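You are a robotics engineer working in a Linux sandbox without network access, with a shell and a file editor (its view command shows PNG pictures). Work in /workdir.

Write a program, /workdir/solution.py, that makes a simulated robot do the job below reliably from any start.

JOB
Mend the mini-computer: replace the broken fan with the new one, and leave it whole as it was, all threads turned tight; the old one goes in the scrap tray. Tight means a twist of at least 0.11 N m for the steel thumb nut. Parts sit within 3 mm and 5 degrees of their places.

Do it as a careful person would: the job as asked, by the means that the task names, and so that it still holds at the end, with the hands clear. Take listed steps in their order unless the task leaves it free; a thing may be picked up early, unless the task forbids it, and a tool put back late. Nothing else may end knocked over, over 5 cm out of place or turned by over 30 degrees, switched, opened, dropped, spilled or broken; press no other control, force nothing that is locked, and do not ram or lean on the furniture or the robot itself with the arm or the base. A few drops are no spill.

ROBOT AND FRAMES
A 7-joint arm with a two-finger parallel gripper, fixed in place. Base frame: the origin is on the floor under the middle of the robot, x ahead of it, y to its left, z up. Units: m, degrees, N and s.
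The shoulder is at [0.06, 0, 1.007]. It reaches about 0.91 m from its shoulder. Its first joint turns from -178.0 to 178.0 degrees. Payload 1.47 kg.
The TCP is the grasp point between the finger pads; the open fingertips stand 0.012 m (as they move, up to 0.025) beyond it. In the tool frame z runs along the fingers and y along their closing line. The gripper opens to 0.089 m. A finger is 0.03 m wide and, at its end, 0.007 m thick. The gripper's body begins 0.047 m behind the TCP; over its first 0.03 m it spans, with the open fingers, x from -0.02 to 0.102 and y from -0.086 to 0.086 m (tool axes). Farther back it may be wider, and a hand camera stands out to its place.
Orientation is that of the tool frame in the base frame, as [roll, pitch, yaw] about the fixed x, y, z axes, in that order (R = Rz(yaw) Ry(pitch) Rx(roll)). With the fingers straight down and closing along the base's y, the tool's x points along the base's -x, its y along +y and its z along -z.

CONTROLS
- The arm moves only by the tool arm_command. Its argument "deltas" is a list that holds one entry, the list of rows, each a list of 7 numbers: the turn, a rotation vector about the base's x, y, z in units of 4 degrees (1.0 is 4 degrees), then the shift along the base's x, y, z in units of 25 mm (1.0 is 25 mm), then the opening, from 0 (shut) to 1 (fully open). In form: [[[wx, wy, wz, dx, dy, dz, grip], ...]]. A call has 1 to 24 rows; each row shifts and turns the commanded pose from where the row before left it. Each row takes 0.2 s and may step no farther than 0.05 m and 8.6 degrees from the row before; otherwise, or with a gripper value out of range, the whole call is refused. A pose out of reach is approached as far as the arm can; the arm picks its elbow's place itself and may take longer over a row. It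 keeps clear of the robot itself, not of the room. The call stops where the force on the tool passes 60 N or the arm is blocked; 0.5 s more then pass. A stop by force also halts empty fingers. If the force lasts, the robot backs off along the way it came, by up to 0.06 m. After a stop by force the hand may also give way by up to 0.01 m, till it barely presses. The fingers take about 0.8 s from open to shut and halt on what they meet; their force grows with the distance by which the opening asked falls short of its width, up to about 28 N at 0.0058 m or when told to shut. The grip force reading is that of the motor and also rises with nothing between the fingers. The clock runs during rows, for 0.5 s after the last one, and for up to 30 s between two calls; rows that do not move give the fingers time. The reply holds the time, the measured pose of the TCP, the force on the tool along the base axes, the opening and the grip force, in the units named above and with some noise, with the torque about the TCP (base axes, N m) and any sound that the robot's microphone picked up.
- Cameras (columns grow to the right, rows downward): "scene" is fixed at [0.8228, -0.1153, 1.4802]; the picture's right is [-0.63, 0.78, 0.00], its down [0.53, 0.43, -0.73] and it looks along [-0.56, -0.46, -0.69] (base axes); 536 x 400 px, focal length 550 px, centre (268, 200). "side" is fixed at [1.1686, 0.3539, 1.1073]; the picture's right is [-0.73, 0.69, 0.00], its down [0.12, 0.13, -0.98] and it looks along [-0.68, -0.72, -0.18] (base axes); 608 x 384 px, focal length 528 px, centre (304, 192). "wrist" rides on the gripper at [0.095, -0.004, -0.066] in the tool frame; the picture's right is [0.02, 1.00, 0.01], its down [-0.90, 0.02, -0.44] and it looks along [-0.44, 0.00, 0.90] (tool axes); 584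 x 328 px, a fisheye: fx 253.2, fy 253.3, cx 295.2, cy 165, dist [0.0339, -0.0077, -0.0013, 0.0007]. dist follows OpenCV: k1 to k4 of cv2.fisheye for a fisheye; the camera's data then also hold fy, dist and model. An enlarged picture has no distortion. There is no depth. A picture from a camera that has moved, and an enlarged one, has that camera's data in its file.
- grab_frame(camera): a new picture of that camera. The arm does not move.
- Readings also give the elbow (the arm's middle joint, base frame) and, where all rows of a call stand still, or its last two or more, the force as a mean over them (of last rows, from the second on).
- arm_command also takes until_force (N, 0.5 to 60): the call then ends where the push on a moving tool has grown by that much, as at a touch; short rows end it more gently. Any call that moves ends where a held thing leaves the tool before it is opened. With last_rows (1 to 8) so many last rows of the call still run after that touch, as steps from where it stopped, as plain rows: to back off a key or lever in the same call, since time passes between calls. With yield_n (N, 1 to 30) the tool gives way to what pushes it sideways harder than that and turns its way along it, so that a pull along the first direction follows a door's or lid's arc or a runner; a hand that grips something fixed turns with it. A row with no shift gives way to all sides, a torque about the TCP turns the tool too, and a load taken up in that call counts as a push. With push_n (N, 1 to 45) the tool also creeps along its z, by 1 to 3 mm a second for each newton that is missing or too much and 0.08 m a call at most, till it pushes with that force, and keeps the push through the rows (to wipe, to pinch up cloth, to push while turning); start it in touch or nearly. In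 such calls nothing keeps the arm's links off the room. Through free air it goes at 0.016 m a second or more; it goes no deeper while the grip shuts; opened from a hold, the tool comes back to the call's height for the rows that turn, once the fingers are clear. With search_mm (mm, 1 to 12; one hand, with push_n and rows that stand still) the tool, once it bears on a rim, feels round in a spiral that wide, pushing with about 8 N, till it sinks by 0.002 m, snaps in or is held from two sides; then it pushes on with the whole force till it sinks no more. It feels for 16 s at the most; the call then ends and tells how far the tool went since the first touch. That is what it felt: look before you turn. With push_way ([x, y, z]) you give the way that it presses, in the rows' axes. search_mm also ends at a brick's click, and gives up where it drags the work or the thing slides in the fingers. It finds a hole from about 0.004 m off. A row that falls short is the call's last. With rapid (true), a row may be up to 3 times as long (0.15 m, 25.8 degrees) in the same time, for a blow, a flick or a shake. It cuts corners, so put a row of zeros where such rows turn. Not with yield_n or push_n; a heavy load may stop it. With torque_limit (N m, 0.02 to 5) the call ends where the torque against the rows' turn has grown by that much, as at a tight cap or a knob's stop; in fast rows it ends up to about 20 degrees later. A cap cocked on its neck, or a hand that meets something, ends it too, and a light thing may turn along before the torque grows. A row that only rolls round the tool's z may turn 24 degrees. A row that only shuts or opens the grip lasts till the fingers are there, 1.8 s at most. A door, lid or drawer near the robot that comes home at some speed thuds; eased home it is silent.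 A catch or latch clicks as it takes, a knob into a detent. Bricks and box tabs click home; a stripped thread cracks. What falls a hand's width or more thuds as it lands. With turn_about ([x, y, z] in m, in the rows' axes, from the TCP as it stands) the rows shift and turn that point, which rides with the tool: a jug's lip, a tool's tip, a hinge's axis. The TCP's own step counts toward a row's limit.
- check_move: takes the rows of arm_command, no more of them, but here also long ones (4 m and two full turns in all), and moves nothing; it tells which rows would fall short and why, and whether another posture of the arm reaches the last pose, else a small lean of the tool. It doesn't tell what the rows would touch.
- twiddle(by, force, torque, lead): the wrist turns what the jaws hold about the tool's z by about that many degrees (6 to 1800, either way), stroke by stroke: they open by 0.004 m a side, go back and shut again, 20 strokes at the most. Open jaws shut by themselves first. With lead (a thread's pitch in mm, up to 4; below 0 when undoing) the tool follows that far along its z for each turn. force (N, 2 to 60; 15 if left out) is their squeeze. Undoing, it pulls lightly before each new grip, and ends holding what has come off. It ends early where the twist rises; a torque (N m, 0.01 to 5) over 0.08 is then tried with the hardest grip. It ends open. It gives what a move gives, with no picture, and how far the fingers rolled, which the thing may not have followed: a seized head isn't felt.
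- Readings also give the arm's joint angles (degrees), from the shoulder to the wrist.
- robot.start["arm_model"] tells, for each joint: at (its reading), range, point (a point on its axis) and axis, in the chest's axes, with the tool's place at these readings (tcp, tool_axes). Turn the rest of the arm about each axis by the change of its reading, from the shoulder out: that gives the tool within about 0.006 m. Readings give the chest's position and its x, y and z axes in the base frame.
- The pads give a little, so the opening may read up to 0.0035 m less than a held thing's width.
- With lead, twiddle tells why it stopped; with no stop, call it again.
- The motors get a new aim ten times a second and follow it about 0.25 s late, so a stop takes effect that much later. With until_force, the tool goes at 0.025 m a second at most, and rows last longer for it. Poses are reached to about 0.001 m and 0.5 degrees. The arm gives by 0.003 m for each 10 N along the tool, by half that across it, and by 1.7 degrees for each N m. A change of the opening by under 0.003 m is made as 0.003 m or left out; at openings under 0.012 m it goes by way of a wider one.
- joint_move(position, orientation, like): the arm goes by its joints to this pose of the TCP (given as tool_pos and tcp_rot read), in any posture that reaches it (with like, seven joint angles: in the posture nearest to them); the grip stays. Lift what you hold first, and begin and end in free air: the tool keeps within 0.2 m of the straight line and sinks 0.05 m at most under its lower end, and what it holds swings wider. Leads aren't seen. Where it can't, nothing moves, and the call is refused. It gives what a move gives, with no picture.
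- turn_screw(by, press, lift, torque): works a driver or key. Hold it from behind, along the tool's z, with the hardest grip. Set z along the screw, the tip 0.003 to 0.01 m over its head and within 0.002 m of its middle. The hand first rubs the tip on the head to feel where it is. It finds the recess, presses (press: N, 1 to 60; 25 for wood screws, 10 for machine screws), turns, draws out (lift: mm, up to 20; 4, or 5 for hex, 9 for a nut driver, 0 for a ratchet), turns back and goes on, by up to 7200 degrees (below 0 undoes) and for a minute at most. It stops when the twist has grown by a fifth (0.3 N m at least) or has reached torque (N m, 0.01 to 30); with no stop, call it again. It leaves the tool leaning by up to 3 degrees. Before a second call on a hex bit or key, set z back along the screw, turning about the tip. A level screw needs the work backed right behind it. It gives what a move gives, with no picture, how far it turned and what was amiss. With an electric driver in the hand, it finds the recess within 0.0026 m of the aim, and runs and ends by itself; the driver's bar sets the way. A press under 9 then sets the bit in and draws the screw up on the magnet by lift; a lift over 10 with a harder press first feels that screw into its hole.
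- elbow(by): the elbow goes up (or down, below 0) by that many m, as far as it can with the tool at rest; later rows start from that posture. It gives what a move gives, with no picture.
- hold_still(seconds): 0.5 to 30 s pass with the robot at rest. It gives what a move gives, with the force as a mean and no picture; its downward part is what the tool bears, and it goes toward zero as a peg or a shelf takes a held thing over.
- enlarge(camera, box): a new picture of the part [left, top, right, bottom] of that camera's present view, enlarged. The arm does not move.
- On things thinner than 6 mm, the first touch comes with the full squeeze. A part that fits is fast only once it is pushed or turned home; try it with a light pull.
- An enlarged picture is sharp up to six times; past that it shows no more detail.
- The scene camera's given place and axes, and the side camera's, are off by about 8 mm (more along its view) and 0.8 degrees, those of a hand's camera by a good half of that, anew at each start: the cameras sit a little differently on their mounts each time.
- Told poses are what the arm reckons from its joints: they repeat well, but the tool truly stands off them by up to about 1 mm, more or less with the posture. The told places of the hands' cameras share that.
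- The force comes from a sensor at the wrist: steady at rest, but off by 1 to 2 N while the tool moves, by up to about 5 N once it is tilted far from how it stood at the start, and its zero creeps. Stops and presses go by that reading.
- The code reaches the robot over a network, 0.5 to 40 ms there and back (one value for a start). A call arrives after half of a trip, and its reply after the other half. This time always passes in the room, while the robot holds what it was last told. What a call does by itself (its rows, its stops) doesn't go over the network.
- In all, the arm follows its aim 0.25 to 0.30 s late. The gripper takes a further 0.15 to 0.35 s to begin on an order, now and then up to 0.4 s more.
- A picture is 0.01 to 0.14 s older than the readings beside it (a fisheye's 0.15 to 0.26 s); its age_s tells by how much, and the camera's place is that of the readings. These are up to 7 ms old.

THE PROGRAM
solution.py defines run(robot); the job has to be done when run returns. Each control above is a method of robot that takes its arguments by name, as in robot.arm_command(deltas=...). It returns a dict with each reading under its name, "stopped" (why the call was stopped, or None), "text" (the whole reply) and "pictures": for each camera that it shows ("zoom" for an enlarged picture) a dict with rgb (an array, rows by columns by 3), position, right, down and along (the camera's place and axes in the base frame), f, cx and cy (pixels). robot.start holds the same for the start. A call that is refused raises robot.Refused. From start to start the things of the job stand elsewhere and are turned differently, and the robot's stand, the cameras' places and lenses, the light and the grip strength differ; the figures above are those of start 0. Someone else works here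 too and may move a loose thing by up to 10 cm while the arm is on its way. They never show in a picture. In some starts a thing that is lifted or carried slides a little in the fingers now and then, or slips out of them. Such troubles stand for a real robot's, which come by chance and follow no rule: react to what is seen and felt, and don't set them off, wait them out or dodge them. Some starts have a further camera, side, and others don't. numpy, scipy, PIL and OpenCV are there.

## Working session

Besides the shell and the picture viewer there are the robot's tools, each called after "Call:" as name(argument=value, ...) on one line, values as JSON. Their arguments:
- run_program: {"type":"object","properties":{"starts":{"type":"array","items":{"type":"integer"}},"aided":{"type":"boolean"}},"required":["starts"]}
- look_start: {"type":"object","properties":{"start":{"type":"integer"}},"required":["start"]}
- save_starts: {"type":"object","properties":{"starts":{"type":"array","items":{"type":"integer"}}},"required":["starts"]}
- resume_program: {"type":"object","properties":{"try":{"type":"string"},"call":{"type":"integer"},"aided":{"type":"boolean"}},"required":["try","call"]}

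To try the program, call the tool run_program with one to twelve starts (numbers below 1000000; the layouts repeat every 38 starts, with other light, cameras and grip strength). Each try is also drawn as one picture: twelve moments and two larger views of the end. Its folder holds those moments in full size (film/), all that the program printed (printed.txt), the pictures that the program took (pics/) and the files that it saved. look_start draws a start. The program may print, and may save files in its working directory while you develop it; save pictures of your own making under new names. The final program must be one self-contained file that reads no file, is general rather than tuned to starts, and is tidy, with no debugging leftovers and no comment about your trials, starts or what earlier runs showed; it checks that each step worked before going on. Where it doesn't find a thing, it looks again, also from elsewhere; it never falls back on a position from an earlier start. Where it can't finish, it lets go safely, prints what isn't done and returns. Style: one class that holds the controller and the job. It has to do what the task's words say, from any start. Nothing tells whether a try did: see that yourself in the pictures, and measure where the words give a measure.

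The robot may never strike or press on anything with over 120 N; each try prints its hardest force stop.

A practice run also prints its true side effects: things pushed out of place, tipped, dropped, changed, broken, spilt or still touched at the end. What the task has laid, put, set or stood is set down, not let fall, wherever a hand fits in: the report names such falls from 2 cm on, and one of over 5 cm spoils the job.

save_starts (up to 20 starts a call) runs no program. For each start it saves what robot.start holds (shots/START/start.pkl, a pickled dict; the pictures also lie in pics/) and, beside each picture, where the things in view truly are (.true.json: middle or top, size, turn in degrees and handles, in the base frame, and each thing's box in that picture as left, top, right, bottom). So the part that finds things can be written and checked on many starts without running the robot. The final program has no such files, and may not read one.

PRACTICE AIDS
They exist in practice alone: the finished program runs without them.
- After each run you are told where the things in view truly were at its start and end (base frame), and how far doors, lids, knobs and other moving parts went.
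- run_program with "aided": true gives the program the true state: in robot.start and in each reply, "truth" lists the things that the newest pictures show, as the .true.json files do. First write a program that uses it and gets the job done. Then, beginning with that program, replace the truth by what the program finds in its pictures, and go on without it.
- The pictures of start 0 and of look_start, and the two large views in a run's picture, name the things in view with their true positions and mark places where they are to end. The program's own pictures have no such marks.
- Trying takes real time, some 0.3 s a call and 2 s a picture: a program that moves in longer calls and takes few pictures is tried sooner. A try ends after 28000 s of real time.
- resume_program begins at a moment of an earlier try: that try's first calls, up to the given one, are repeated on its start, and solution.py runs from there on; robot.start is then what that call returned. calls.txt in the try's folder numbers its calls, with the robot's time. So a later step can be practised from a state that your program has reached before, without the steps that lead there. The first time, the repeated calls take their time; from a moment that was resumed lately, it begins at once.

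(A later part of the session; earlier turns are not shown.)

```bash
cd /workdir && cat src/job.py | head -480
```

```text
# ---------------------------------------------------------------- the controller and the job

TRIES = 5
MAP_CELL, MAP_COUNT = 0.004, 130
LEAD = 0.00075 / 360        # a nut's travel for each degree
TIGHT = 0.11                # N m
TRIAL_SHIFTS = np.array([[0, 0], [0, 0], [1, 0], [-1, 0], [0, 1], [0, -1]]) * 0.0008


class FanJob:
    """A step that is disturbed raises InterruptedError, and is then begun anew."""

    def __init__(self, robot):
        self.robot, self.now = robot, robot.start
        self.aim, self.opening = self.tool, FULL_OPENING
        joints = np.array(self.now["arm_model"]["point"]) + self.now["chest position"]
        self.shoulder, self.wrist = joints[1], apply(inverse(self.tool), joints[5])
        self.arm_length = np.linalg.norm(np.diff(joints[[1, 3, 5]], axis=0), axis=1).sum()
        self.wide = make_view(self.now["pictures"]["wrist"])
        self.mount, self.correction = inverse(self.tool) @ self.wide.T, np.eye(4)
        self.held, self.in_hand, self.unloaded = None, None, self.force
        self.table = self.plan = self.mat = self.desk = None
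        self.things, self.unknown, self.disturbed, self.undone = [], 0.0, False, []

    # ------------------------------------------------------------ moving

    @property
    def tool(self):
        T = pose(self.now["tool_pos"])
        T[:3, :3] = Rotation.from_euler("xyz", self.now["tcp_rot"], degrees=True).as_matrix()
        return T

    @property
    def force(self):
        return np.array(self.now.get("mean force", self.now["contact_force"]))

    @property
    def load(self):
        return self.force - self.unloaded

    def bearing(self, point):
        return np.degrees(np.arctan2(point[1] - self.shoulder[1], point[0] - self.shoulder[0]))

    def distance(self, points):
        return np.linalg.norm((points - self.shoulder)[..., :2], axis=-1)

    def roll(self, T):
        """How far the hand is turned from facing away from the robot."""
        return wrap(yaw_of(T) - self.bearing(T[:3, 3]))

    def stretch(self, T):
        """How far a pose of the tool lies beyond the arm's easy reach."""
        x, y, z = apply(inverse(T), self.shoulder)
        span = np.hypot(np.hypot(x, y) - np.hypot(*self.wrist[:2]), z - self.wrist[2])
        return max(0.0, span - self.arm_length + 0.025)

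    def within_reach(self, T):
        return shifted(T, -1.2 * self.stretch(T) * heading(self.bearing(T[:3, 3])))

    def follow(self, poses, **options):
        """One row for each pose. Tells whether a limit among the options ended the move."""
        for first in range(0, len(poses), 24):
            part = poses[first:first + 24]
            rows = [[*(rotation_between(a, b) / 4), *((b - a)[:3, 3] / 0.025),
                     self.opening / FULL_OPENING] for a, b in zip([self.aim] + part, part)]
            self.now = self.robot.arm_command(deltas=[np.round(rows, 7).tolist()], **options)
            self.aim, stop = part[-1], self.now["stopped"]
            if stop and "until_force" in options and "asked" in stop:
                self.aim = at_height(self.aim, self.tool[2, 3])
                return True
            if "search_mm" in options:
                self.aim = self.tool
            elif stop or "out of reach" in self.now["text"]:
                self.aim = self.tool
                if stop and "torque_limit" in options and ("torque" in stop or "twist" in stop):
                    return True
                raise InterruptedError(stop or "a pose is out of reach")
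        return False

    def move(self, T, step=0.035, hold=0, **options):
        """Along a straight line; the hand turns by the way that keeps its camera off the robot."""
        ends = self.aim, T
        yaws = [self.bearing(end[:3, 3]) + self.roll(end) for end in ends]
        leans = [pose(yaw=-yaw) @ shifted(end, -end[:3, 3]) for yaw, end in zip(yaws, ends)]
        tilt, swing, shift = rotation_between(*leans), yaws[1] - yaws[0], (T - self.aim)[:3, 3]
        count = int(max(np.linalg.norm(shift) / step, (np.linalg.norm(tilt) + abs(swing)) / 8)) + 1
        poses = [pose(self.aim[:3, 3] + k * shift, yaws[0] + k * swing) @ turned(tilt, k) @ leans[0]
                 for k in np.arange(1, count + 1) / count]
        return self.follow(poses + poses[-1:] * hold, **options)

    def rise(self, by, **options):
        return self.move(shifted(self.aim, UP * by), **options)

    def settle(self, T, **options):
        """Goes to T as closely as the arm's steps of a millimetre and half a degree allow."""
        self.move(T, hold=2, **options)
        for _ in range(3):
            miss, turn = (self.tool - T)[:3, 3], rotation_between(T, self.tool)
            miss = T[:3, :3] @ beyond(miss @ T[:3, :3], 0.0007)
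            turn = T[:3, :3] @ beyond(turn @ T[:3, :3], 0.45)
            if not (miss.any() or turn.any()):
                break
            self.aim = pose(T[:3, 3] + 0.7 * miss) @ turned(turn, 0.7) @ shifted(T, -T[:3, 3])
            self.move(T, hold=2)

    def lower(self, z, force=3.0, step=0.001):
        """Sinks to the height z or until the tool bears on something; tells whether it does."""
        while True:
            before = self.tool[2, 3]
            if not self.move(at_height(self.aim, z), step=step, until_force=force):
                return False
            if before - self.tool[2, 3] < 0.0005:
                return True

    def set_opening(self, opening):
        opening = min(opening, FULL_OPENING)
        if opening != self.opening:
            self.opening = opening
            self.follow([self.aim] * 3)

    # ------------------------------------------------------------ keeping clear

    def cells(self, points):
        index = np.rint((points[..., :2] - self.plan[0, 0, :2]) / MAP_CELL).astype(np.int32)
        return np.clip(index, 0, 2 * MAP_COUNT)

    def heights(self, margin, without=None, hollow=False):
        """A map of how high the known things stand over the table, as solids or as open boxes."""
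        heights = np.zeros(self.plan.shape[:2], np.float32)
        boxes = [apply(thing.T @ box, box_corners(1, 1, [-1, 1])) for thing in self.things
                 if thing.T is not None and thing is not self.held and thing is not without
                 for box in (thing.hollow if hollow and thing.hollow else thing.blocks)]
        for corners in sorted(boxes, key=lambda corners: corners[:, 2].max()):
            outline = cv2.convexHull(np.ascontiguousarray(self.cells(corners)[:, ::-1]))
            cv2.fillConvexPoly(heights, outline, float(corners[:, 2].max() - self.table))
        size = 2 * round(margin / MAP_CELL) + 1
        return cv2.dilate(heights, cv2.getStructuringElement(cv2.MORPH_ELLIPSE, (size, size)))

    def sunk(self, T, hull, heights):
        """How much higher the tool has to be than at T for the hull to clear the map."""
        points = apply(T, hull)
        i, j = self.cells(points).T
        return np.max(self.table + heights[i, j] - points[:, 2])

    def travel(self, T):
        """Goes to T, or as near over it as is clear, above everything on the way."""
        load = [self.in_hand @ self.held.blocks[-1]] if self.held else []
        hull = hand_hull(self.now["grip_width"], load)
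        heights = np.maximum(self.heights(0.016), self.unknown)
        yaws = [self.bearing(end[:3, 3]) + self.roll(end) for end in (self.aim, T)]
        level = -np.inf
        for k in np.linspace(0, 1, 40):
            frame = pose((1 - k) * self.aim[:3, 3] + k * T[:3, 3], (1 - k) * yaws[0] + k * yaws[1])
            for yaw, end in zip(yaws, (self.aim, T)):
                between = frame @ inverse(pose(end[:3, 3], yaw)) @ end
                level = max(level, between[2, 3] + self.sunk(between, hull, heights) + 0.012)
        step = 0.02 if self.held else 0.035
        if self.aim[2, 3] < level - 0.002:
            self.move(at_height(self.aim, level), step)
        if T[2, 3] < level:
            self.move(at_height(T, level), step)
        self.move(shifted(T, UP * max(0.0, self.sunk(T, hull, heights) + 0.012)), step, hold=2)

    # ------------------------------------------------------------ looking

    def look(self, points=None):
        """A picture from the hand at rest, enlarged to the points if there are any."""
        for _ in range(5):
            before = self.tool
            self.now = self.robot.hold_still(seconds=0.5)
            if np.allclose(self.tool[:3, 3], before[:3, 3], atol=0.00021) and \
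                    np.linalg.norm(rotation_between(before, self.tool)) < 0.18:
                break
        if points is None:
            picture = self.robot.grab_frame(camera="wrist")["pictures"]["wrist"]
        else:
            pixels = project(self.wide, points, self.tool @ self.mount)
            height, middle = self.wide.rgb.shape[0], self.wide.centre[0]
            first, last = np.array([middle - 210, 0]), np.array([middle + 210, height])
            low = np.clip(pixels.min(axis=0), first, last - 80)
            high = np.clip(pixels.max(axis=0), low + 80, last)
            box = [int(value) for value in (*low, *high)]
            picture = self.robot.enlarge(camera="wrist", box=box)["pictures"]["zoom"]
        view = make_view(picture, self.correction)
        view.tool = view.T @ inverse(self.mount)
        view.blocks = [view.tool @ box for box in hand_blocks(self.now["grip_width"])]
        view.blocks += self.screens()
        return view

    def screens(self):
        return [thing.T @ box for thing in self.things for box in thing.screens]

    def bird_pose(self, point, height):
        """The tool's pose for a look straight down on a point."""
        camera = hand_pose(point + UP * height, self.bearing(point) - 90)
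        return self.within_reach(camera @ inverse(self.mount))

    def look_at(self, thing):
        """A picture of a thing from where the open hand is about to take it."""
        self.set_opening(FULL_OPENING)
        above = apply(thing.T, (0, 0, thing.face)) + UP * (0.05 + thing.half[0] / 2)
        yaw = yaw_of(self.grasp(thing) if thing.width else thing.T)
        if abs(self.roll(pose(above, yaw))) > 135:
            yaw = self.bearing(above)
        self.travel(self.within_reach(hand_pose(above, yaw)))
        return self.look(around(thing, thing.T, 0.015))

    def inspect(self, thing):
        """Measures a thing near where it was last seen; tells whether it is there."""
        return measure(self.look_at(thing), thing)

    def sweep(self, spot=None):
        """Yields places and pictures of them from high above, till all of the mat was seen."""
        unseen = self.desk & (self.distance(self.plan) < 0.85)
        self.set_opening(FULL_OPENING)
        for _ in range(9):
            if spot is None:
                density = cv2.GaussianBlur(unseen.astype(np.float32), (0, 0), 0.06 / MAP_CELL)
                if density.max() < 0.02:
                    return
                spot = self.plan[np.unravel_index(density.argmax(), density.shape)]
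            self.travel(self.bird_pose(spot - 0.04 * heading(self.bearing(spot)), 0.33))
            view = self.look(spot + box_corners(0.17, 0.17, [0]))
            yield spot, view
            apart = np.abs(self.plan - spot).max(axis=-1)
            shown = ndimage.binary_erosion(shows(view, self.plan), iterations=6)
            unseen &= apart > np.where(shown, 0.21, 0.07)
            spot = None

    def glints(self, view, nut):
        """Poses on the level surfaces in view at which a small spot stands out as a nut would."""
        floor = self.heights(0, nut, hollow=True)
        grid = self.plan + UP * (floor[..., None] + nut.top / 2)
        score = spottiness(colours_at(view, project(view, grid), 1.5))
        level = ndimage.morphological_gradient(floor, 5) < 0.008
        score *= level & shows(view, grid) & self.desk & ((self.unknown == 0) | (floor > 0))
        peaks = (score == ndimage.maximum_filter(score, 9)) & (score > 0.07)
        return [pose(point - UP * nut.top / 2) for point in grid[peaks][np.argsort(-score[peaks])]]

    def matches(self, view, thing, spot):
        """Poses round a spot at which the view seems to show the thing, the likeliest first."""
        if thing.drums:
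            return self.glints(view, thing)
        turns = np.arange(-0.5, 0.5, np.degrees(0.003 / np.hypot(*thing.half)) / thing.period)
        yaw = self.bearing(spot) if thing.T is None else yaw_of(thing.T)
        guesses = [guess for level in thing.levels for guess in search(
            view, thing, pose(spot + UP * level, yaw), 0.22, turns * thing.period, keep=3)]
        return [fit([view], thing, guess.T, RESTING).T
                for guess in sorted(guesses, key=lambda guess: -guess.score) if guess.score > 0.55]

    def find(self, thing):
        """Looks for a thing where it was last seen, and then all over the mat."""
        last = thing.T
        twins = [other.T for other in self.things
                 if other.width == thing.width and other is not thing and other.T is not None]
        for spot, view in self.sweep(None if last is None else at_height(last, self.table)[:3, 3]):
            places = [T for T in self.matches(view, thing, spot)
                      if self.desk[tuple(self.cells(T[:3, 3]))] and all(
                          np.linalg.norm((T - twin)[:2, 3]) > 0.02 for twin in twins)]
            for thing.T in places[:3]:
                if self.inspect(thing):
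                    return
                thing.T = last
        raise InterruptedError(f"the {thing.name} is not to be seen")

    def locate(self, thing):
        if thing.T is None or not self.inspect(thing):
            self.find(thing)

    def check_hold(self, view):
        """Measures how the held thing sits in the fingers: it may have slid or swung in them."""
        thing, best = self.held, None
        if self.has_lost():
            raise InterruptedError(f"the {thing.name} has slipped from the fingers")
        doubt, pads = GRIPPED * [1, 1, 1, 1, 1, thing.period > 0], pose((0, 0, 0.012))
        for swing, x in product((0, -10, 10, -22, 22), (0, -0.005, 0.005)):
            swung = pads @ turned((0, 1, 0), swing) @ inverse(pads) @ self.in_hand
            for z in (0, 0.003, 0.006, 0.009):
                result = fit([view], thing, view.tool @ pose((x, 0, z)) @ swung, doubt)
                if best is None or result.quality > best.quality + 0.02:
                    best = result
            if best.quality > 0.93 * thing.clarity:
                break
        if best.quality >= SURE:
            self.in_hand = inverse(view.tool) @ best.T
        view.blocks += [view.tool @ self.in_hand @ box for box in thing.blocks]

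    def has_lost(self):
        return self.held is not None and self.now["grip_width"] < self.held.width / 2

    # ------------------------------------------------------------ taking and setting down

    def grip_pose(self, thing, lean):
        """The tool's pose in the frame of a thing that it grips."""
        tips = thing.tips + 0.012 * np.sin(np.radians(lean))
        return hand_pose((0, 0, tips), 0, lean) @ pose((0, 0, -tip_length(thing.width)))

    def grasp(self, thing, goal=None):
        """The best of the tool's poses for taking a thing: clear, in reach and upright."""
        hull, heights = hand_hull(thing.width + 0.014), self.heights(0.004, thing, hollow=True)
        edges, options = apply(thing.T, thing.shape[::5, POINT]), []
        for turn, lean in product(range(0, 360, thing.period or 30), range(0, 30, 3)):
            grip = self.grip_pose(thing, lean)
            T = thing.T @ pose(yaw=turn) @ grip
            reach = self.stretch(T) + (0 if goal is None else self.stretch(goal @ grip))
            cost = lean + 1500 * reach + 2 * max(0, abs(self.roll(T)) - 125)
            cost += 15 * (turn > 0) if thing.has_front else 0.02 * abs(self.roll(T))
            cost += 60 * hidden((T @ self.mount)[:3, 3], edges, self.screens()).mean()
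            cost += 20000 * max(0, self.sunk(T, hull, heights))
            cost += 500 * max(0, self.sunk(T, hull, self.unknown))
            options.append((cost, T))
        return min(options, key=lambda option: option[0])[1]

    def close_on(self, thing):
        self.unloaded = self.force
        self.set_opening(0.0)
        if not -0.003 < self.now["grip_width"] - thing.width < (0.007 if thing.drums else 0.003):
            self.set_opening(max(self.now["grip_width"], thing.width) + 0.01)
            raise InterruptedError(f"the fingers missed the {thing.name}")

    def reach_round(self, thing, T):
        """Brings the fingers down on both sides of a thing."""
        self.set_opening(thing.width + 0.014)
        self.travel(T)
        self.settle(shifted(T, UP * (thing.top - thing.tips + 0.004)), step=0.015)
        if self.lower(T[2, 3], force=5, step=0.002):
            if self.tool[2, 3] > T[2, 3] + 0.0025:
                raise InterruptedError(f"something is in the way to the {thing.name}")
            T = at_height(T, self.tool[2, 3] + 0.001)
        self.settle(T)

    def take_up(self, thing):
        """Notes that the thing now rides with the tool, its x along the fingers' faces."""
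        turn = yaw_of(self.tool) - yaw_of(thing.T)
        seen = inverse(self.tool) @ thing.T @ pose(yaw=turn)
        self.held, self.in_hand = thing, shifted(seen, (0, -seen[1, 3], 0))
        if thing.drums:
            thing.axis = pose(yaw=-turn) @ thing.axis

    def gauge(self, thing):
        """Measures a thing between the open fingers, and how large it appears from there."""
        view, before = self.look(around(thing, thing.T, 0.008)), thing.T
        if not measure(view, thing) or np.linalg.norm((thing.T - before)[:2, 3]) > 0.004:
            raise InterruptedError(f"the {thing.name} is no longer where it was")
        doubt = RESTING * [1, 1, 0, 0, 0, thing.period > 0]
        result = fit([view], thing, at_height(thing.T, before[2, 3]), doubt, scale=0.02)
        thing.T, thing.clarity = result.T, result.quality
        thing.shape[:, :2] *= result.scale

    def seize(self, thing, T):
        self.reach_round(thing, T)
        self.gauge(thing)
        self.close_on(thing)
        self.take_up(thing)

    def holds_fast(self):
        """Tries what the fingers grip with a light pull."""
        rest = self.aim
        for _ in range(4):
            self.rise(0.001, hold=3)
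            if -self.load[2] > 1.8:
                self.move(rest)
                return True
        return False

    def lift(self):
        """Lifts the held thing clear, but gives it back if the computer comes along."""
        rest, thing = self.aim, self.held
        self.rise(0.016, step=0.002, hold=3)
        if -self.load[2] > (7 if thing is self.cover else 4):
            self.move(rest, step=0.002)
            self.release((rest @ self.in_hand)[2, 3])
            raise InterruptedError(f"the {thing.name} is stuck")

    def pick(self, thing, goal):
        self.seize(thing, self.grasp(thing, goal))
        self.lift()

    def carry(self, goal):
        """Brings the held thing over the goal and returns a picture of both."""
        self.travel(goal @ inverse(self.in_hand))
        points = around(self.held, self.tool @ self.in_hand, 0.012)
        return self.look(np.vstack([points, around(self.held, goal, 0.012)]))

    def lower_onto(self, goal, above):
        """Lowers the held thing till it rests, giving way to a chamfer; tells the gap to the goal."""
        T = goal @ inverse(self.in_hand)
        self.settle(shifted(T, UP * above), step=0.012)
        self.unloaded = self.force
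        for remaining in (2, 1, 0):
            if not self.lower(T[2, 3] - 0.008):
                raise InterruptedError(f"the {self.held.name} has come to rest on nothing")
            aside = self.load * (1, 1, 0)
            if np.linalg.norm(aside) < 1.3 or not remaining:
                return self.tool[2, 3] - T[2, 3]
            self.move(shifted(self.aim, 0.0009 * aside / np.linalg.norm(aside)), hold=2)

    def feel_in(self):
        """Rubs the held thing round on its pins till it sinks; tells how far it has sunk."""
        before = self.tool[2, 3]
        self.follow([self.aim] * 4, push_n=6, search_mm=3)
        return before - self.tool[2, 3]

    def release(self, height):
        """Lets go of the held thing, which rests at that height, and takes the fingers clear."""
        thing, T, self.held = self.held, self.tool @ self.in_hand, None
        thing.T = pose((*T[:2, 3], height), yaw_of(T))
        self.set_opening(self.now["grip_width"] + 0.009)
        self.rise(thing.top - thing.tips + 0.008, step=0.006)
        self.travel(self.aim)

    def parking_place(self, thing, keep_off=None):
        """A pose on the bare mat with room for the thing and the hand, near to where it is."""
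        heights = self.heights(0.008, thing)
        free = self.mat & (heights == 0)
        if keep_off is not None:
            free &= np.any(np.abs(apply(inverse(keep_off), self.plan)[..., :2]) > 1.05, axis=-1)
        room = ndimage.distance_transform_edt(free) * MAP_CELL
        spots = self.plan[::2, ::2][free[::2, ::2]]
        outline = apply(thing.blocks[-1], np.mgrid[-1:1:7j, -1:1:7j, 0:1].reshape(3, -1).T)
        far = self.distance(spots)
        base = np.linalg.norm((spots - thing.T[:3, 3])[:, :2], axis=1)
        base += 3 * np.maximum(0, far - 0.67) + 3 * np.maximum(0, 0.36 - far) + 9 * (far > 0.74)
        wanted = 0.025 if thing is self.cover else 0.045
        yaws, costs = yaw_of(self.case.T) + np.arange(-120, 61, 15), []
        for yaw in yaws:
            i, j = self.cells(spots[:, None] + apply(pose(yaw=yaw), outline)).T
            cramped = np.maximum(0, 1 - room[i, j] / wanted)
            costs.append(base + 0.6 * cramped.max(axis=0) ** 2 + 2 * cramped.mean(axis=0)
                         + 5 * np.any(heights[i, j] > 0, axis=0)
                         + 0.0005 * abs(yaw - yaw_of(self.case.T)))
        costs = np.array(costs)
        hull, grip = hand_hull(thing.width + 0.014), self.grip_pose(thing, 0)
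        for index in np.argsort(costs, axis=None)[:3000]:
            turn, spot = np.unravel_index(index, costs.shape)
            T = pose(spots[spot], yaws[turn])
            if self.sunk(T @ grip, hull, np.maximum(heights, self.unknown)) < 0 and \
                    abs(self.roll(T)) < 120 and self.stretch(T @ self.grip_pose(thing, 15)) == 0:
                return T
        raise InterruptedError(f"there is no room for the {thing.name}")

    def set_down(self, goal):
        self.check_hold(self.carry(goal))
        if self.lower_onto(goal, 0.006) > 0.003:
            self.mat &= np.linalg.norm(self.plan - goal[:3, 3], axis=-1) > 0.03
            raise InterruptedError(f"something lies where the {self.held.name} was to go")
        self.release(self.table)

    def put_aside(self, thing):
        if self.held is not thing:
            self.locate(thing)
            if thing.T[2, 3] < self.table + 0.004:
                return
        for_cover = None
        if thing.drums:
            for_cover = self.parking_place(self.cover) @ self.cover.blocks[-1]
        goal = self.parking_place(thing, for_cover)
        if self.held is not thing:
            self.pick(thing, goal)
        self.set_down(goal)

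    # ------------------------------------------------------------ getting to know the place

    def find_computer(self):
        """Finds the cover from two places high above it; returns its pose and its scale."""
        level = self.robot.start["tool_pos"][2] - 0.25
        scene = make_view(self.robot.grab_frame(camera="scene")["pictures"]["scene"])
        pixel = dark_spot(scene)
        guess = on_plane(scene, scene.centre if pixel is None else pixel, level)
        aside = heading(self.bearing(guess) + 90)
        for spot in (guess + k * aside for k in (0, 0.2, -0.2, 0.4, -0.4)):
            T, bearing = self.bird_pose(spot, 0.38), self.bearing(spot)
            angles = Rotation.from_matrix(T[:3, :3]).as_euler("xyz", degrees=True)
            self.now = self.robot.joint_move(position=T[:3, 3].tolist(), orientation=angles.tolist(),
                                             like=[float(bearing), 10, 0, 90, 0, 50, 0])
            self.aim = T
            first = self.look(spot + box_corners(0.2, 0.2, [0]))
            match = search(first, make_cover(1, 1, False), pose(spot), 0.18,
```

```bash
cd /workdir && sed -n 480,943p src/job.py
```

```text
            match = search(first, make_cover(1, 1, False), pose(spot), 0.18,
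                           bearing + np.arange(-90, 90, 3), np.geomspace(0.74, 1.36, 17))[0]
            match = fit_cover([first], match.T, match.scale)
            if match.quality < SURE:
                continue
            seen = match.T[:3, 3]
            way = aside * np.sign(aside @ (seen - first.T[:3, 3]))
            self.move(shifted(T, 0.1 * way), hold=2)
            second = self.look(seen + box_corners(0.17, 0.17, [0]))
            outline = make_cover(match.scale, 1, False)
            other = fit_cover([second], search(second, outline, match.T, 0.04, [0])[0].T, match.scale)
            if other.quality >= SURE:
                base = (second.T - first.T)[:3, 3]
                depth = base @ base / (base @ (base - other.T[:3, 3] + seen))
                place = first.T[:3, 3] + depth * (seen - first.T[:3, 3])
                yaw = self.bearing(place) + wrap(yaw_of(match.T) - self.bearing(place), 180)
                return pose(place, yaw), match.scale * depth
        raise InterruptedError("the computer is not to be seen")

    def feel_height(self, point, yaw):
        """The height of the surface near a point, by a touch with the shut fingers."""
        self.set_opening(0.0)
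        T = hand_pose(point + UP * (tip_length(0) + 0.022), yaw)
        self.move(at_height(T, self.aim[2, 3]))
        self.move(T, step=0.02)
        if not self.lower(T[2, 3] - 0.045):
            raise InterruptedError("the fingers feel nothing where a surface was seen")
        height = self.tool[2, 3] - tip_length(0)
        self.rise(0.09)
        self.set_opening(FULL_OPENING)
        return height

    def correct_mount(self, change):
        self.correction, self.mount = self.correction @ change, self.mount @ change

    def calibrate(self, T, scale):
        """Learns how the camera truly sits on the hand, from looks at the cover and a touch."""
        centre, views = T[:3, 3], []
        bearing = self.bearing(centre)
        for roll, aside, height in ((0, 0.06, 0.13), (0, -0.06, 0.13), (-105, 0, 0.09),
                                    (0, 0, 0.09), (105, 0, 0.09)):
            point = centre + aside * heading(bearing + 90) + UP * height
            self.move(self.within_reach(hand_pose(point, bearing + roll)), hold=2)
            views.append(self.look(around(make_cover(scale, 1), T, 0.012)))
        result = fit_cover(views, T, scale, MOUNT)
        if result.quality < SURE:
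            raise InterruptedError("the looks at the cover don't agree")
        self.correct_mount(result.mount)
        spots = apply(result.T, np.array([[0, 0.052, 0], [0, -0.052, 0]]) * result.scale)
        spot = min(spots, key=lambda point: np.linalg.norm(point - self.shoulder)) + UP * PLATE / 1000
        higher = self.feel_height(spot, yaw_of(T)) - spot[2]
        self.correct_mount(inverse(self.mount) @ pose((0, 0, -higher)) @ self.mount)
        return shifted(result.T, UP * (higher + PLATE / 1000)), result.scale

    def map_mat(self):
        """Maps the bare mat, and takes whatever else stands on it to rise steeply from it."""
        self.plan[..., 2] = self.table
        mat = np.zeros(self.plan.shape[:2], bool)
        for view in self.overviews:
            colour, pixels = mat_colour(view.rgb), project(view, self.plan)
            if colour is not None:
                mat |= mat_mask(colours_at(view, pixels, 1.0), colour) & in_picture(view, pixels)
        self.mat = largest(ndimage.binary_opening(mat, iterations=2) | (self.heights(0.016) > 0))
        outline = cv2.convexHull(cv2.findNonZero(self.mat.astype(np.uint8)))
        self.desk = cv2.fillConvexPoly(np.zeros(mat.shape, np.uint8), outline, 1) > 0
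        depth = ndimage.distance_transform_edt(~self.mat) * MAP_CELL
        self.unknown = np.clip(2 * depth - 0.01, 0, 0.26) * self.desk

    def find_tray(self):
        """The tray is the big red thing on the mat; its size is measured from right above it."""
        grid, red = self.plan + UP * 0.023, np.zeros(self.mat.shape, bool)
        for view in self.overviews:
            tint = chroma(colours_at(view, project(view, grid), 1.0))[..., 0]
            red |= (tint < -0.45) & shows(view, grid)
        patch = largest(ndimage.binary_opening(red & (self.unknown > 0), iterations=3))
        for spot, view in self.sweep(self.plan[patch].mean(axis=0) if patch.any() else None):
            match = search(view, make_tray(1), pose(spot), 0.15, np.arange(0, 90, 3),
                           np.geomspace(0.75, 1.3, 19))[0]
            result = fit([view], make_tray(match.scale), match.T, RESTING * [1, 1, 0, 0, 0, 1],
                         scale=0.05)
            floor = colours_at(view, project(view, plan_grid(result.T[:3, 3], 3, 0.01)), 1.0)
            if result.quality >= SURE and np.median(chroma(floor)[..., 0]) < -0.3:
                self.tray = make_tray(match.scale * result.scale)
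                self.tray.T = result.T
                self.things.append(self.tray)
                return
        raise InterruptedError("the scrap tray is not to be seen")

    def make_computer(self, top, s):
        """The models of the computer's parts, from the pose of the cover's top face."""
        h = (top[2, 3] - self.table) / (RIM + PLATE) * 1000
        self.mm = np.array([s, s, h]) / 1000
        self.case, self.cover, self.clamp = make_case(s, h), make_cover(s, h), make_clamp(s, h)
        self.old_fan = make_fan("broken fan", s, h, BRIGHT)
        self.new_fan = make_fan("new fan", s, h, BLUE)
        self.nuts, self.stud = [make_nut(s, h), make_nut(s, h)], make_stud(s, h)
        self.things = [self.case, self.cover, self.clamp, self.old_fan, self.new_fan, *self.nuts]
        self.case.T = at_height(top, self.table)
        self.cover.home = pose(self.mm * (0, 0, RIM))
        for nut, stud in zip(self.nuts, STUDS):
            nut.home, nut.caught_at = pose(self.mm * (*stud, RIM + PLATE)), np.inf
        for thing in (self.cover, *self.nuts):
            thing.T = self.case.T @ thing.home

    def survey(self):
        top, scale = self.calibrate(*self.find_computer())
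        self.table = top[2, 3] - (RIM + PLATE) / 1000
        centre = at_height(top, self.table)[:3, 3]
        self.plan, self.overviews = plan_grid(centre, MAP_COUNT, MAP_CELL), []
        self.make_computer(top, scale)
        for turn, apart in ((115, 0.16), (-90, 0.12), (-135, 0.28)):
            self.travel(self.bird_pose(centre + apart * heading(self.bearing(centre) + turn), 0.42))
            self.overviews.append(self.look())
        self.map_mat()
        spot = self.parking_place(self.nuts[0])
        self.travel(hand_pose(spot[:3, 3] + UP * 0.14, yaw_of(spot)))
        self.table = self.feel_height(spot[:3, 3], yaw_of(spot))
        self.make_computer(top, scale)
        self.map_mat()

    def find_new_fan(self):
        self.find(self.new_fan)
        self.map_mat()

    # ------------------------------------------------------------ the nuts

    def plan_strokes(self, nut, place):
        """The lean and the half width of the widest strokes that the arm can make at a place."""
        bearing = self.bearing(place)
        for lean, swing in [(0, 108)] + [(lean, 48) for lean in range(3, 30, 3)]:
            ends = [pose(place, bearing + k * swing) @ self.grip_pose(nut, lean) for k in (1, -1)]
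            if max(map(self.stretch, ends)) < 0.005:
                break
        return lean, swing

    def wind(self, nut, degrees, lead=0.0, pace=18.0, **options):
        """Turns the hand about the nut's axis; above zero is the way that undoes."""
        if self.aim[2, 2] > -0.999:
            pace = min(pace, 5.0)
        count, axis = int(abs(degrees) / pace) + 1, nut.T[:3, 3]
        poses = [pose(axis + UP * lead * angle, angle) @ pose(-axis) @ self.aim
                 for angle in np.arange(1, count + 1) * degrees / count]
        start = self.roll(self.aim)
        stopped = self.follow(poses, rapid=pace > 8, **options)
        nut.T = shifted(nut.T, UP * lead * (self.roll(self.aim) - start))
        return stopped

    def begin_stroke(self, nut, way):
        """Swings the open fingers round the nut to where a stroke that way begins."""
        lean, swing = self.plan_strokes(nut, nut.T[:3, 3])
        yaw = self.bearing(nut.T[:3, 3]) - way * swing
        T = pose(nut.T[:3, 3], yaw) @ self.grip_pose(nut, lean)
        self.set_opening(nut.width + 0.009)
        self.wind(nut, self.roll(T) - self.roll(self.aim))
        self.settle(T)

    def centre_on(self, nut, way):
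        """Finds the nut's axis from both ends of a stroke, so that the camera's errors cancel."""
        lean, swing = self.plan_strokes(nut, nut.T[:3, 3])
        yaw = self.bearing(nut.T[:3, 3]) + way * min(swing, 72)
        self.reach_round(nut, pose(nut.T[:3, 3], yaw) @ self.grip_pose(nut, lean))
        views = [self.look(around(nut, nut.T, 0.008))]
        self.begin_stroke(nut, way)
        views.append(self.look(around(nut, nut.T, 0.008)))
        result = fit(views, nut, nut.T, ASKEW * [1, 1, 1, 0, 0, 0], (0.002, 0.001, 0.001))
        if result.quality >= SURE / 2:
            nut.T = result.T

    def on_stud(self, nut):
        off = inverse(self.case.T @ nut.home) @ nut.T
        return self.held is not nut and np.hypot(*off[:2, 3]) < 0.005 and abs(off[2, 3]) < 0.012

    def find_on_stud(self, nut):
        """Looks for the closed case and a nut; tells whether the nut is on its stud."""
        if self.held is not nut:
            before, riders = self.cover.T, [self.case, *filter(self.on_stud, self.nuts)]
            self.locate(self.cover)
            for thing in riders:
                T = self.cover.T @ inverse(before) @ thing.T
                thing.T = pose((*T[:2, 3], thing.T[2, 3]), yaw_of(T))
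            self.locate(nut)
        return self.on_stud(nut)

    def unscrew(self, nut):
        swing = self.plan_strokes(nut, nut.T[:3, 3])[1]
        for _ in range(3600 // (2 * swing)):
            self.begin_stroke(nut, 1)
            self.close_on(nut)
            self.wind(nut, 2 * swing, LEAD)
            if not self.holds_fast():
                nut.T = shifted(nut.T, UP * 0.004)
                return self.take_up(nut)
        raise InterruptedError("the nut doesn't come off")

    def remove_nut(self, nut):
        if self.find_on_stud(nut):
            self.centre_on(nut, 1)
            self.unscrew(nut)
        self.put_aside(nut)

    def tip_up(self, nut):
        """Tips a fallen nut by a quarter turn, or first lays it where that can be done."""
        T = self.grasp(nut)
        turn = wrap(yaw_of(T) - yaw_of(nut.T)) if nut.posture == LYING else 0
        if abs(turn) > 1 or tilt_of(T) < 176:
            place = self.parking_place(nut)[:3, 3]
            self.seize(nut, T)
            self.lift()
            return self.set_down(pose(place, self.bearing(place) + turn / 2))
        self.seize(nut, T @ pose((0.008, 0, 0)))
        self.lift()
        # Only near the cover's edge is there room for the hand to lie that low.
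        spots = apply(self.cover.T, self.mm * [[k * x, k * y, PLATE] for k in (1, -1)
                                               for x, y in ((70, -55), (70, 0), (0, 58))])
        tipped = turned((0, -1, 0), 78) @ pose((0, 0, -0.009))
        goals = [pose(spot + UP * 0.0105, self.bearing(spot) + turn) @ tipped
                 for spot in spots for turn in (-55, 55)]
        hull = hand_hull(nut.width + 0.009)
        heights = np.maximum(self.heights(0.008), self.unknown)
        goal = min(goals, key=lambda T: 0.01 * self.distance(T[:3, 3]) + self.sunk(
            T @ inverse(self.in_hand), hull, heights))
        self.travel(goal @ inverse(self.in_hand))
        self.lower_onto(goal, 0.008)
        self.release(spots[0, 2])

    def stand_up(self, nut):
        for _ in range(6):
            if nut.posture == UPRIGHT:
                return
            if self.held is nut:
                self.put_aside(nut)
            else:
                self.tip_up(nut)
            self.locate(nut)
        raise InterruptedError("the nut doesn't stand up")

    def start_nut(self, nut):
        """Sets a nut on its stud and turns it till the thread has caught."""
        place = (self.case.T @ nut.home)[:3, 3]
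        swing = self.plan_strokes(nut, place)[1]
        seat = pose(place, self.bearing(place) + swing)
        if self.held is not nut:
            self.pick(nut, seat)
        for shift in TRIAL_SHIFTS:
            view = self.carry(seat)
            self.check_hold(view)
            stud = fit([view], self.stud, search(view, self.stud, seat, 0.002, [0])[0].T,
                       RESTING * [1, 1, 0, 0, 0, 0], (0.0005, 0.0004))
            goal = (stud.T if stud.quality >= SURE else seat) @ pose((*shift, 0))
            self.lower_onto(goal, self.stud.top + 0.003)
            nut.T = self.aim @ self.in_hand
            self.rise(-0.0008)
            self.wind(nut, -2 * swing, LEAD, pace=8)
            if self.holds_fast():
                self.held, nut.caught_at = None, nut.T[2, 3]
                return
        self.put_aside(nut)
        raise InterruptedError("the nut's thread doesn't catch")

    def turn_hard(self, nut):
        """Turns on slowly while the pads slip, or till the twist is ample; tells the twist."""
        self.begin_stroke(nut, -1)
        unloaded, highest = self.now["torque"][2], [0.0] * 3
        self.close_on(nut)
        for _ in range(16):
            self.wind(nut, -6, pace=3)
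            highest = sorted([*highest, self.now["torque"][2] - unloaded])[1:]
            if np.mean(highest) > 2 * TIGHT:
                break
        return np.mean(highest)

    def tighten(self, nut):
        """Runs a nut down and turns it tight; tells the twist that was reached."""
        swing, twists = self.plan_strokes(nut, nut.T[:3, 3])[1], []
        for _ in range(3600 // (2 * swing)):
            self.begin_stroke(nut, -1)
            self.close_on(nut)
            if self.wind(nut, -2 * swing, LEAD, torque_limit=0.08):
                twists = [self.turn_hard(nut)]
                while 0.7 * TIGHT < twists[-1] < 1.6 * TIGHT and len(twists) < 3:
                    twists.append(self.turn_hard(nut))
                if twists[-1] > 0.7 * TIGHT:
                    return max(twists)
        raise InterruptedError("the nut doesn't come down")

    def fasten(self, nut):
        if self.find_on_stud(nut):
            self.centre_on(nut, -1)
        else:
            self.stand_up(nut)
            self.start_nut(nut)
        reached = self.tighten(nut)
        if nut.T[2, 3] > nut.caught_at - 0.0012:
            self.unscrew(nut)
            raise InterruptedError("the nut jams in its first turns")
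        if reached < TIGHT:
            self.undone.append(f"a nut took only {reached:.2f} N m before the pads slipped")
        self.take_up(nut)
        self.release(nut.T[2, 3])

    # ------------------------------------------------------------ inside the case

    def learn_seat(self, thing, height):
        """Finds a part in the open case and notes where it belongs."""
        self.locate(self.case)
        view = self.look(around(self.case, self.case.T, 0.005))
        guess = search(view, thing, self.case.T @ pose(self.mm * (0, 0, height)), 0.06, [0])[0]
        result = fit([view], thing, guess.T, RESTING)
        if result.quality < SURE or not measure(view, self.case):
            raise InterruptedError(f"the {thing.name} is not to be seen in the case")
        thing.T, thing.home = result.T, pose((inverse(self.case.T) @ result.T)[:3, 3])
        if thing is self.clamp:
            self.case.hollow += [thing.home @ post for post in thing.posts]
        else:
            self.new_fan.home = thing.home

    def in_tray(self, thing):
        """Looks whether a thing lies on the tray's floor."""
        self.locate(self.tray)
        self.locate(thing)
        corners = apply(inverse(self.tray.T), around(thing, thing.T, 0))
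        return np.all(np.abs(corners[:, :2]) < self.tray.half) and thing.T[2, 3] < self.table + 0.012

    def scrap(self, thing):
        if self.held is not thing and self.in_tray(thing):
            return
        floor = self.table + 0.004
        goals = [at_height(self.tray.T, floor) @ pose(yaw=turn) for turn in range(0, 360, 90)]
        hull, heights = hand_hull(thing.width + 0.009), self.heights(0.004, self.tray)
        grip = self.grip_pose(thing, 0)
        goal = min(goals, key=lambda T: abs(self.roll(T)) + 10 * max(0, abs(self.roll(T)) - 130)
                   + 1e5 * max(0, self.sunk(T @ grip, hull, heights) + 0.002)
                   + 1e4 * max(0, self.sunk(T @ grip, hull, self.unknown)))
        if self.held is not thing:
            self.pick(thing, goal)
        self.travel(goal @ inverse(self.in_hand))
        view = self.look(around(self.tray, self.tray.T, 0.01))
        self.check_hold(view)
        within = inverse(self.tray.T) @ goal
        if not measure(view, self.tray):
            self.put_aside(thing)
            raise InterruptedError("the scrap tray is no longer where it was")
        if self.lower_onto(at_height(self.tray.T @ within, floor), 0.028) > 0.006:
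            raise InterruptedError(f"the {thing.name} doesn't reach the tray's floor")
        self.release(floor)
        if not self.in_tray(thing):
            raise InterruptedError(f"the {thing.name} doesn't lie in the tray")

    def press_home(self):
        """Presses the held part down, a little harder each time; tells whether it has snapped in."""
        rest = self.aim
        for _ in range(14):
            if self.now.get("heard") or self.load[2] > 44:
                break
            self.move(shifted(self.aim, (*(self.load[:2] * 0.00012), -0.0015)), step=0.0008, hold=3)
        self.move(at_height(rest, self.tool[2, 3]), step=0.003, hold=2)
        return self.holds_fast()

    def in_place(self, thing):
        """Looks whether a part sits where it belongs."""
        if np.linalg.norm((self.cover.T - self.case.T)[:2, 3]) > 0.06:
            self.locate(self.case)
        self.locate(thing)
        off = inverse(self.case.T @ thing.home) @ thing.T
        turn = max(tilt_of(off), abs(wrap(yaw_of(off), thing.period)))
        return np.linalg.norm(off[:3, 3]) < 0.0025 and turn < 2.5

    def insert(self, thing):
        """Lowers the held part into its place; tells whether it has gone in."""
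        play = 0.003 if thing is self.clamp else 0.0015
        for _ in range(4):
            self.travel(self.case.T @ thing.home @ inverse(self.in_hand))
            view = self.look(np.vstack([around(self.case, self.case.T, 0.005)[4:],
                                        around(thing, self.tool @ self.in_hand, 0.008)]))
            self.check_hold(view)
            if thing is not self.cover and not measure(view, self.case):
                break
            gap = self.lower_onto(self.case.T @ thing.home, 0.012)
            if play < gap < 0.009:
                gap -= self.feel_in()
            if gap <= play and (thing is not self.clamp or self.press_home()):
                return True
        return False

    def install(self, thing):
        if self.held is not thing:
            seated = self.in_place(thing)
            if seated and thing is not self.clamp:
                return
            self.seize(thing, self.grasp(thing, self.case.T @ thing.home))
            if seated and self.holds_fast():
                return self.release(thing.T[2, 3])
            self.lift()
        if not self.insert(thing):
            self.put_aside(thing)
            raise InterruptedError(f"the {thing.name} doesn't go in")
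        self.release((self.case.T @ thing.home)[2, 3])
        if thing is not self.clamp and not self.in_place(thing):
            raise InterruptedError(f"the {thing.name} doesn't sit in its place")

    # ------------------------------------------------------------ the job

    def recover(self):
        """Gets the hand into free air after a step was disturbed."""
        self.now = self.robot.hold_still(seconds=1.5)
        if self.has_lost():
            thing, T, self.held = self.held, self.tool @ self.in_hand, None
            fell_back = np.linalg.norm((T - thing.T)[:2, 3]) < 0.02 and not thing.drums
            thing.T = pose((*T[:2, 3], thing.T[2, 3] if fell_back else self.table), yaw_of(T))
            thing.levels = self.mm[2] * np.array([0, FAN_SEAT, FAN_SEAT + FAN_HEIGHT, RIM])
        if self.held:
            self.lift()
        else:
            self.set_opening(max(self.opening, self.now["grip_width"] + 0.009))
            self.rise(0.02, step=0.005)

    def attempt(self, step, *arguments):
        for _ in range(TRIES):
            try:
                if self.disturbed:
                    self.recover()
                self.disturbed = False
                step(*arguments)
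                return True
            except (InterruptedError, self.robot.Refused) as trouble:
                print(f"Disturbed: {trouble}")
                self.disturbed = True
        return False

    def let_go(self):
        """Sets down whatever is still held, and takes the hand clear."""
        if self.held and not self.attempt(self.put_aside, self.held) and self.held:
            self.lower(self.table, step=0.002)
            self.release(self.table)
        self.set_opening(max(self.opening, self.now["grip_width"] + 0.009))
        self.rise(0.08, step=0.01)

    def steps(self):
        yield "finding the computer", self.survey
        yield "finding the scrap tray", self.find_tray
        yield "finding the new fan", self.find_new_fan
        for nut in self.nuts:
            yield "taking off the nuts", self.remove_nut, nut
        yield "taking off the cover", self.put_aside, self.cover
        yield "finding the clamp", self.learn_seat, self.clamp, FAN_SEAT + FAN_HEIGHT
        yield "taking out the clamp", self.put_aside, self.clamp
        yield "finding the broken fan", self.learn_seat, self.old_fan, FAN_SEAT
        yield "scrapping the broken fan", self.scrap, self.old_fan
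        for part in (self.new_fan, self.clamp, self.cover):
            yield f"fitting the {part.name}", self.install, part
        for nut in self.nuts:
            yield "tightening the nuts", self.fasten, nut

    def work(self):
        for name, *step in self.steps():
            if not self.attempt(*step):
                self.undone.append(f"{name}, and all that comes after it")
                break
        self.attempt(self.let_go)
        print(f"Not done: {'; '.join(self.undone)}." if self.undone else "Done.")


def run(robot):
    FanJob(robot).work()
```

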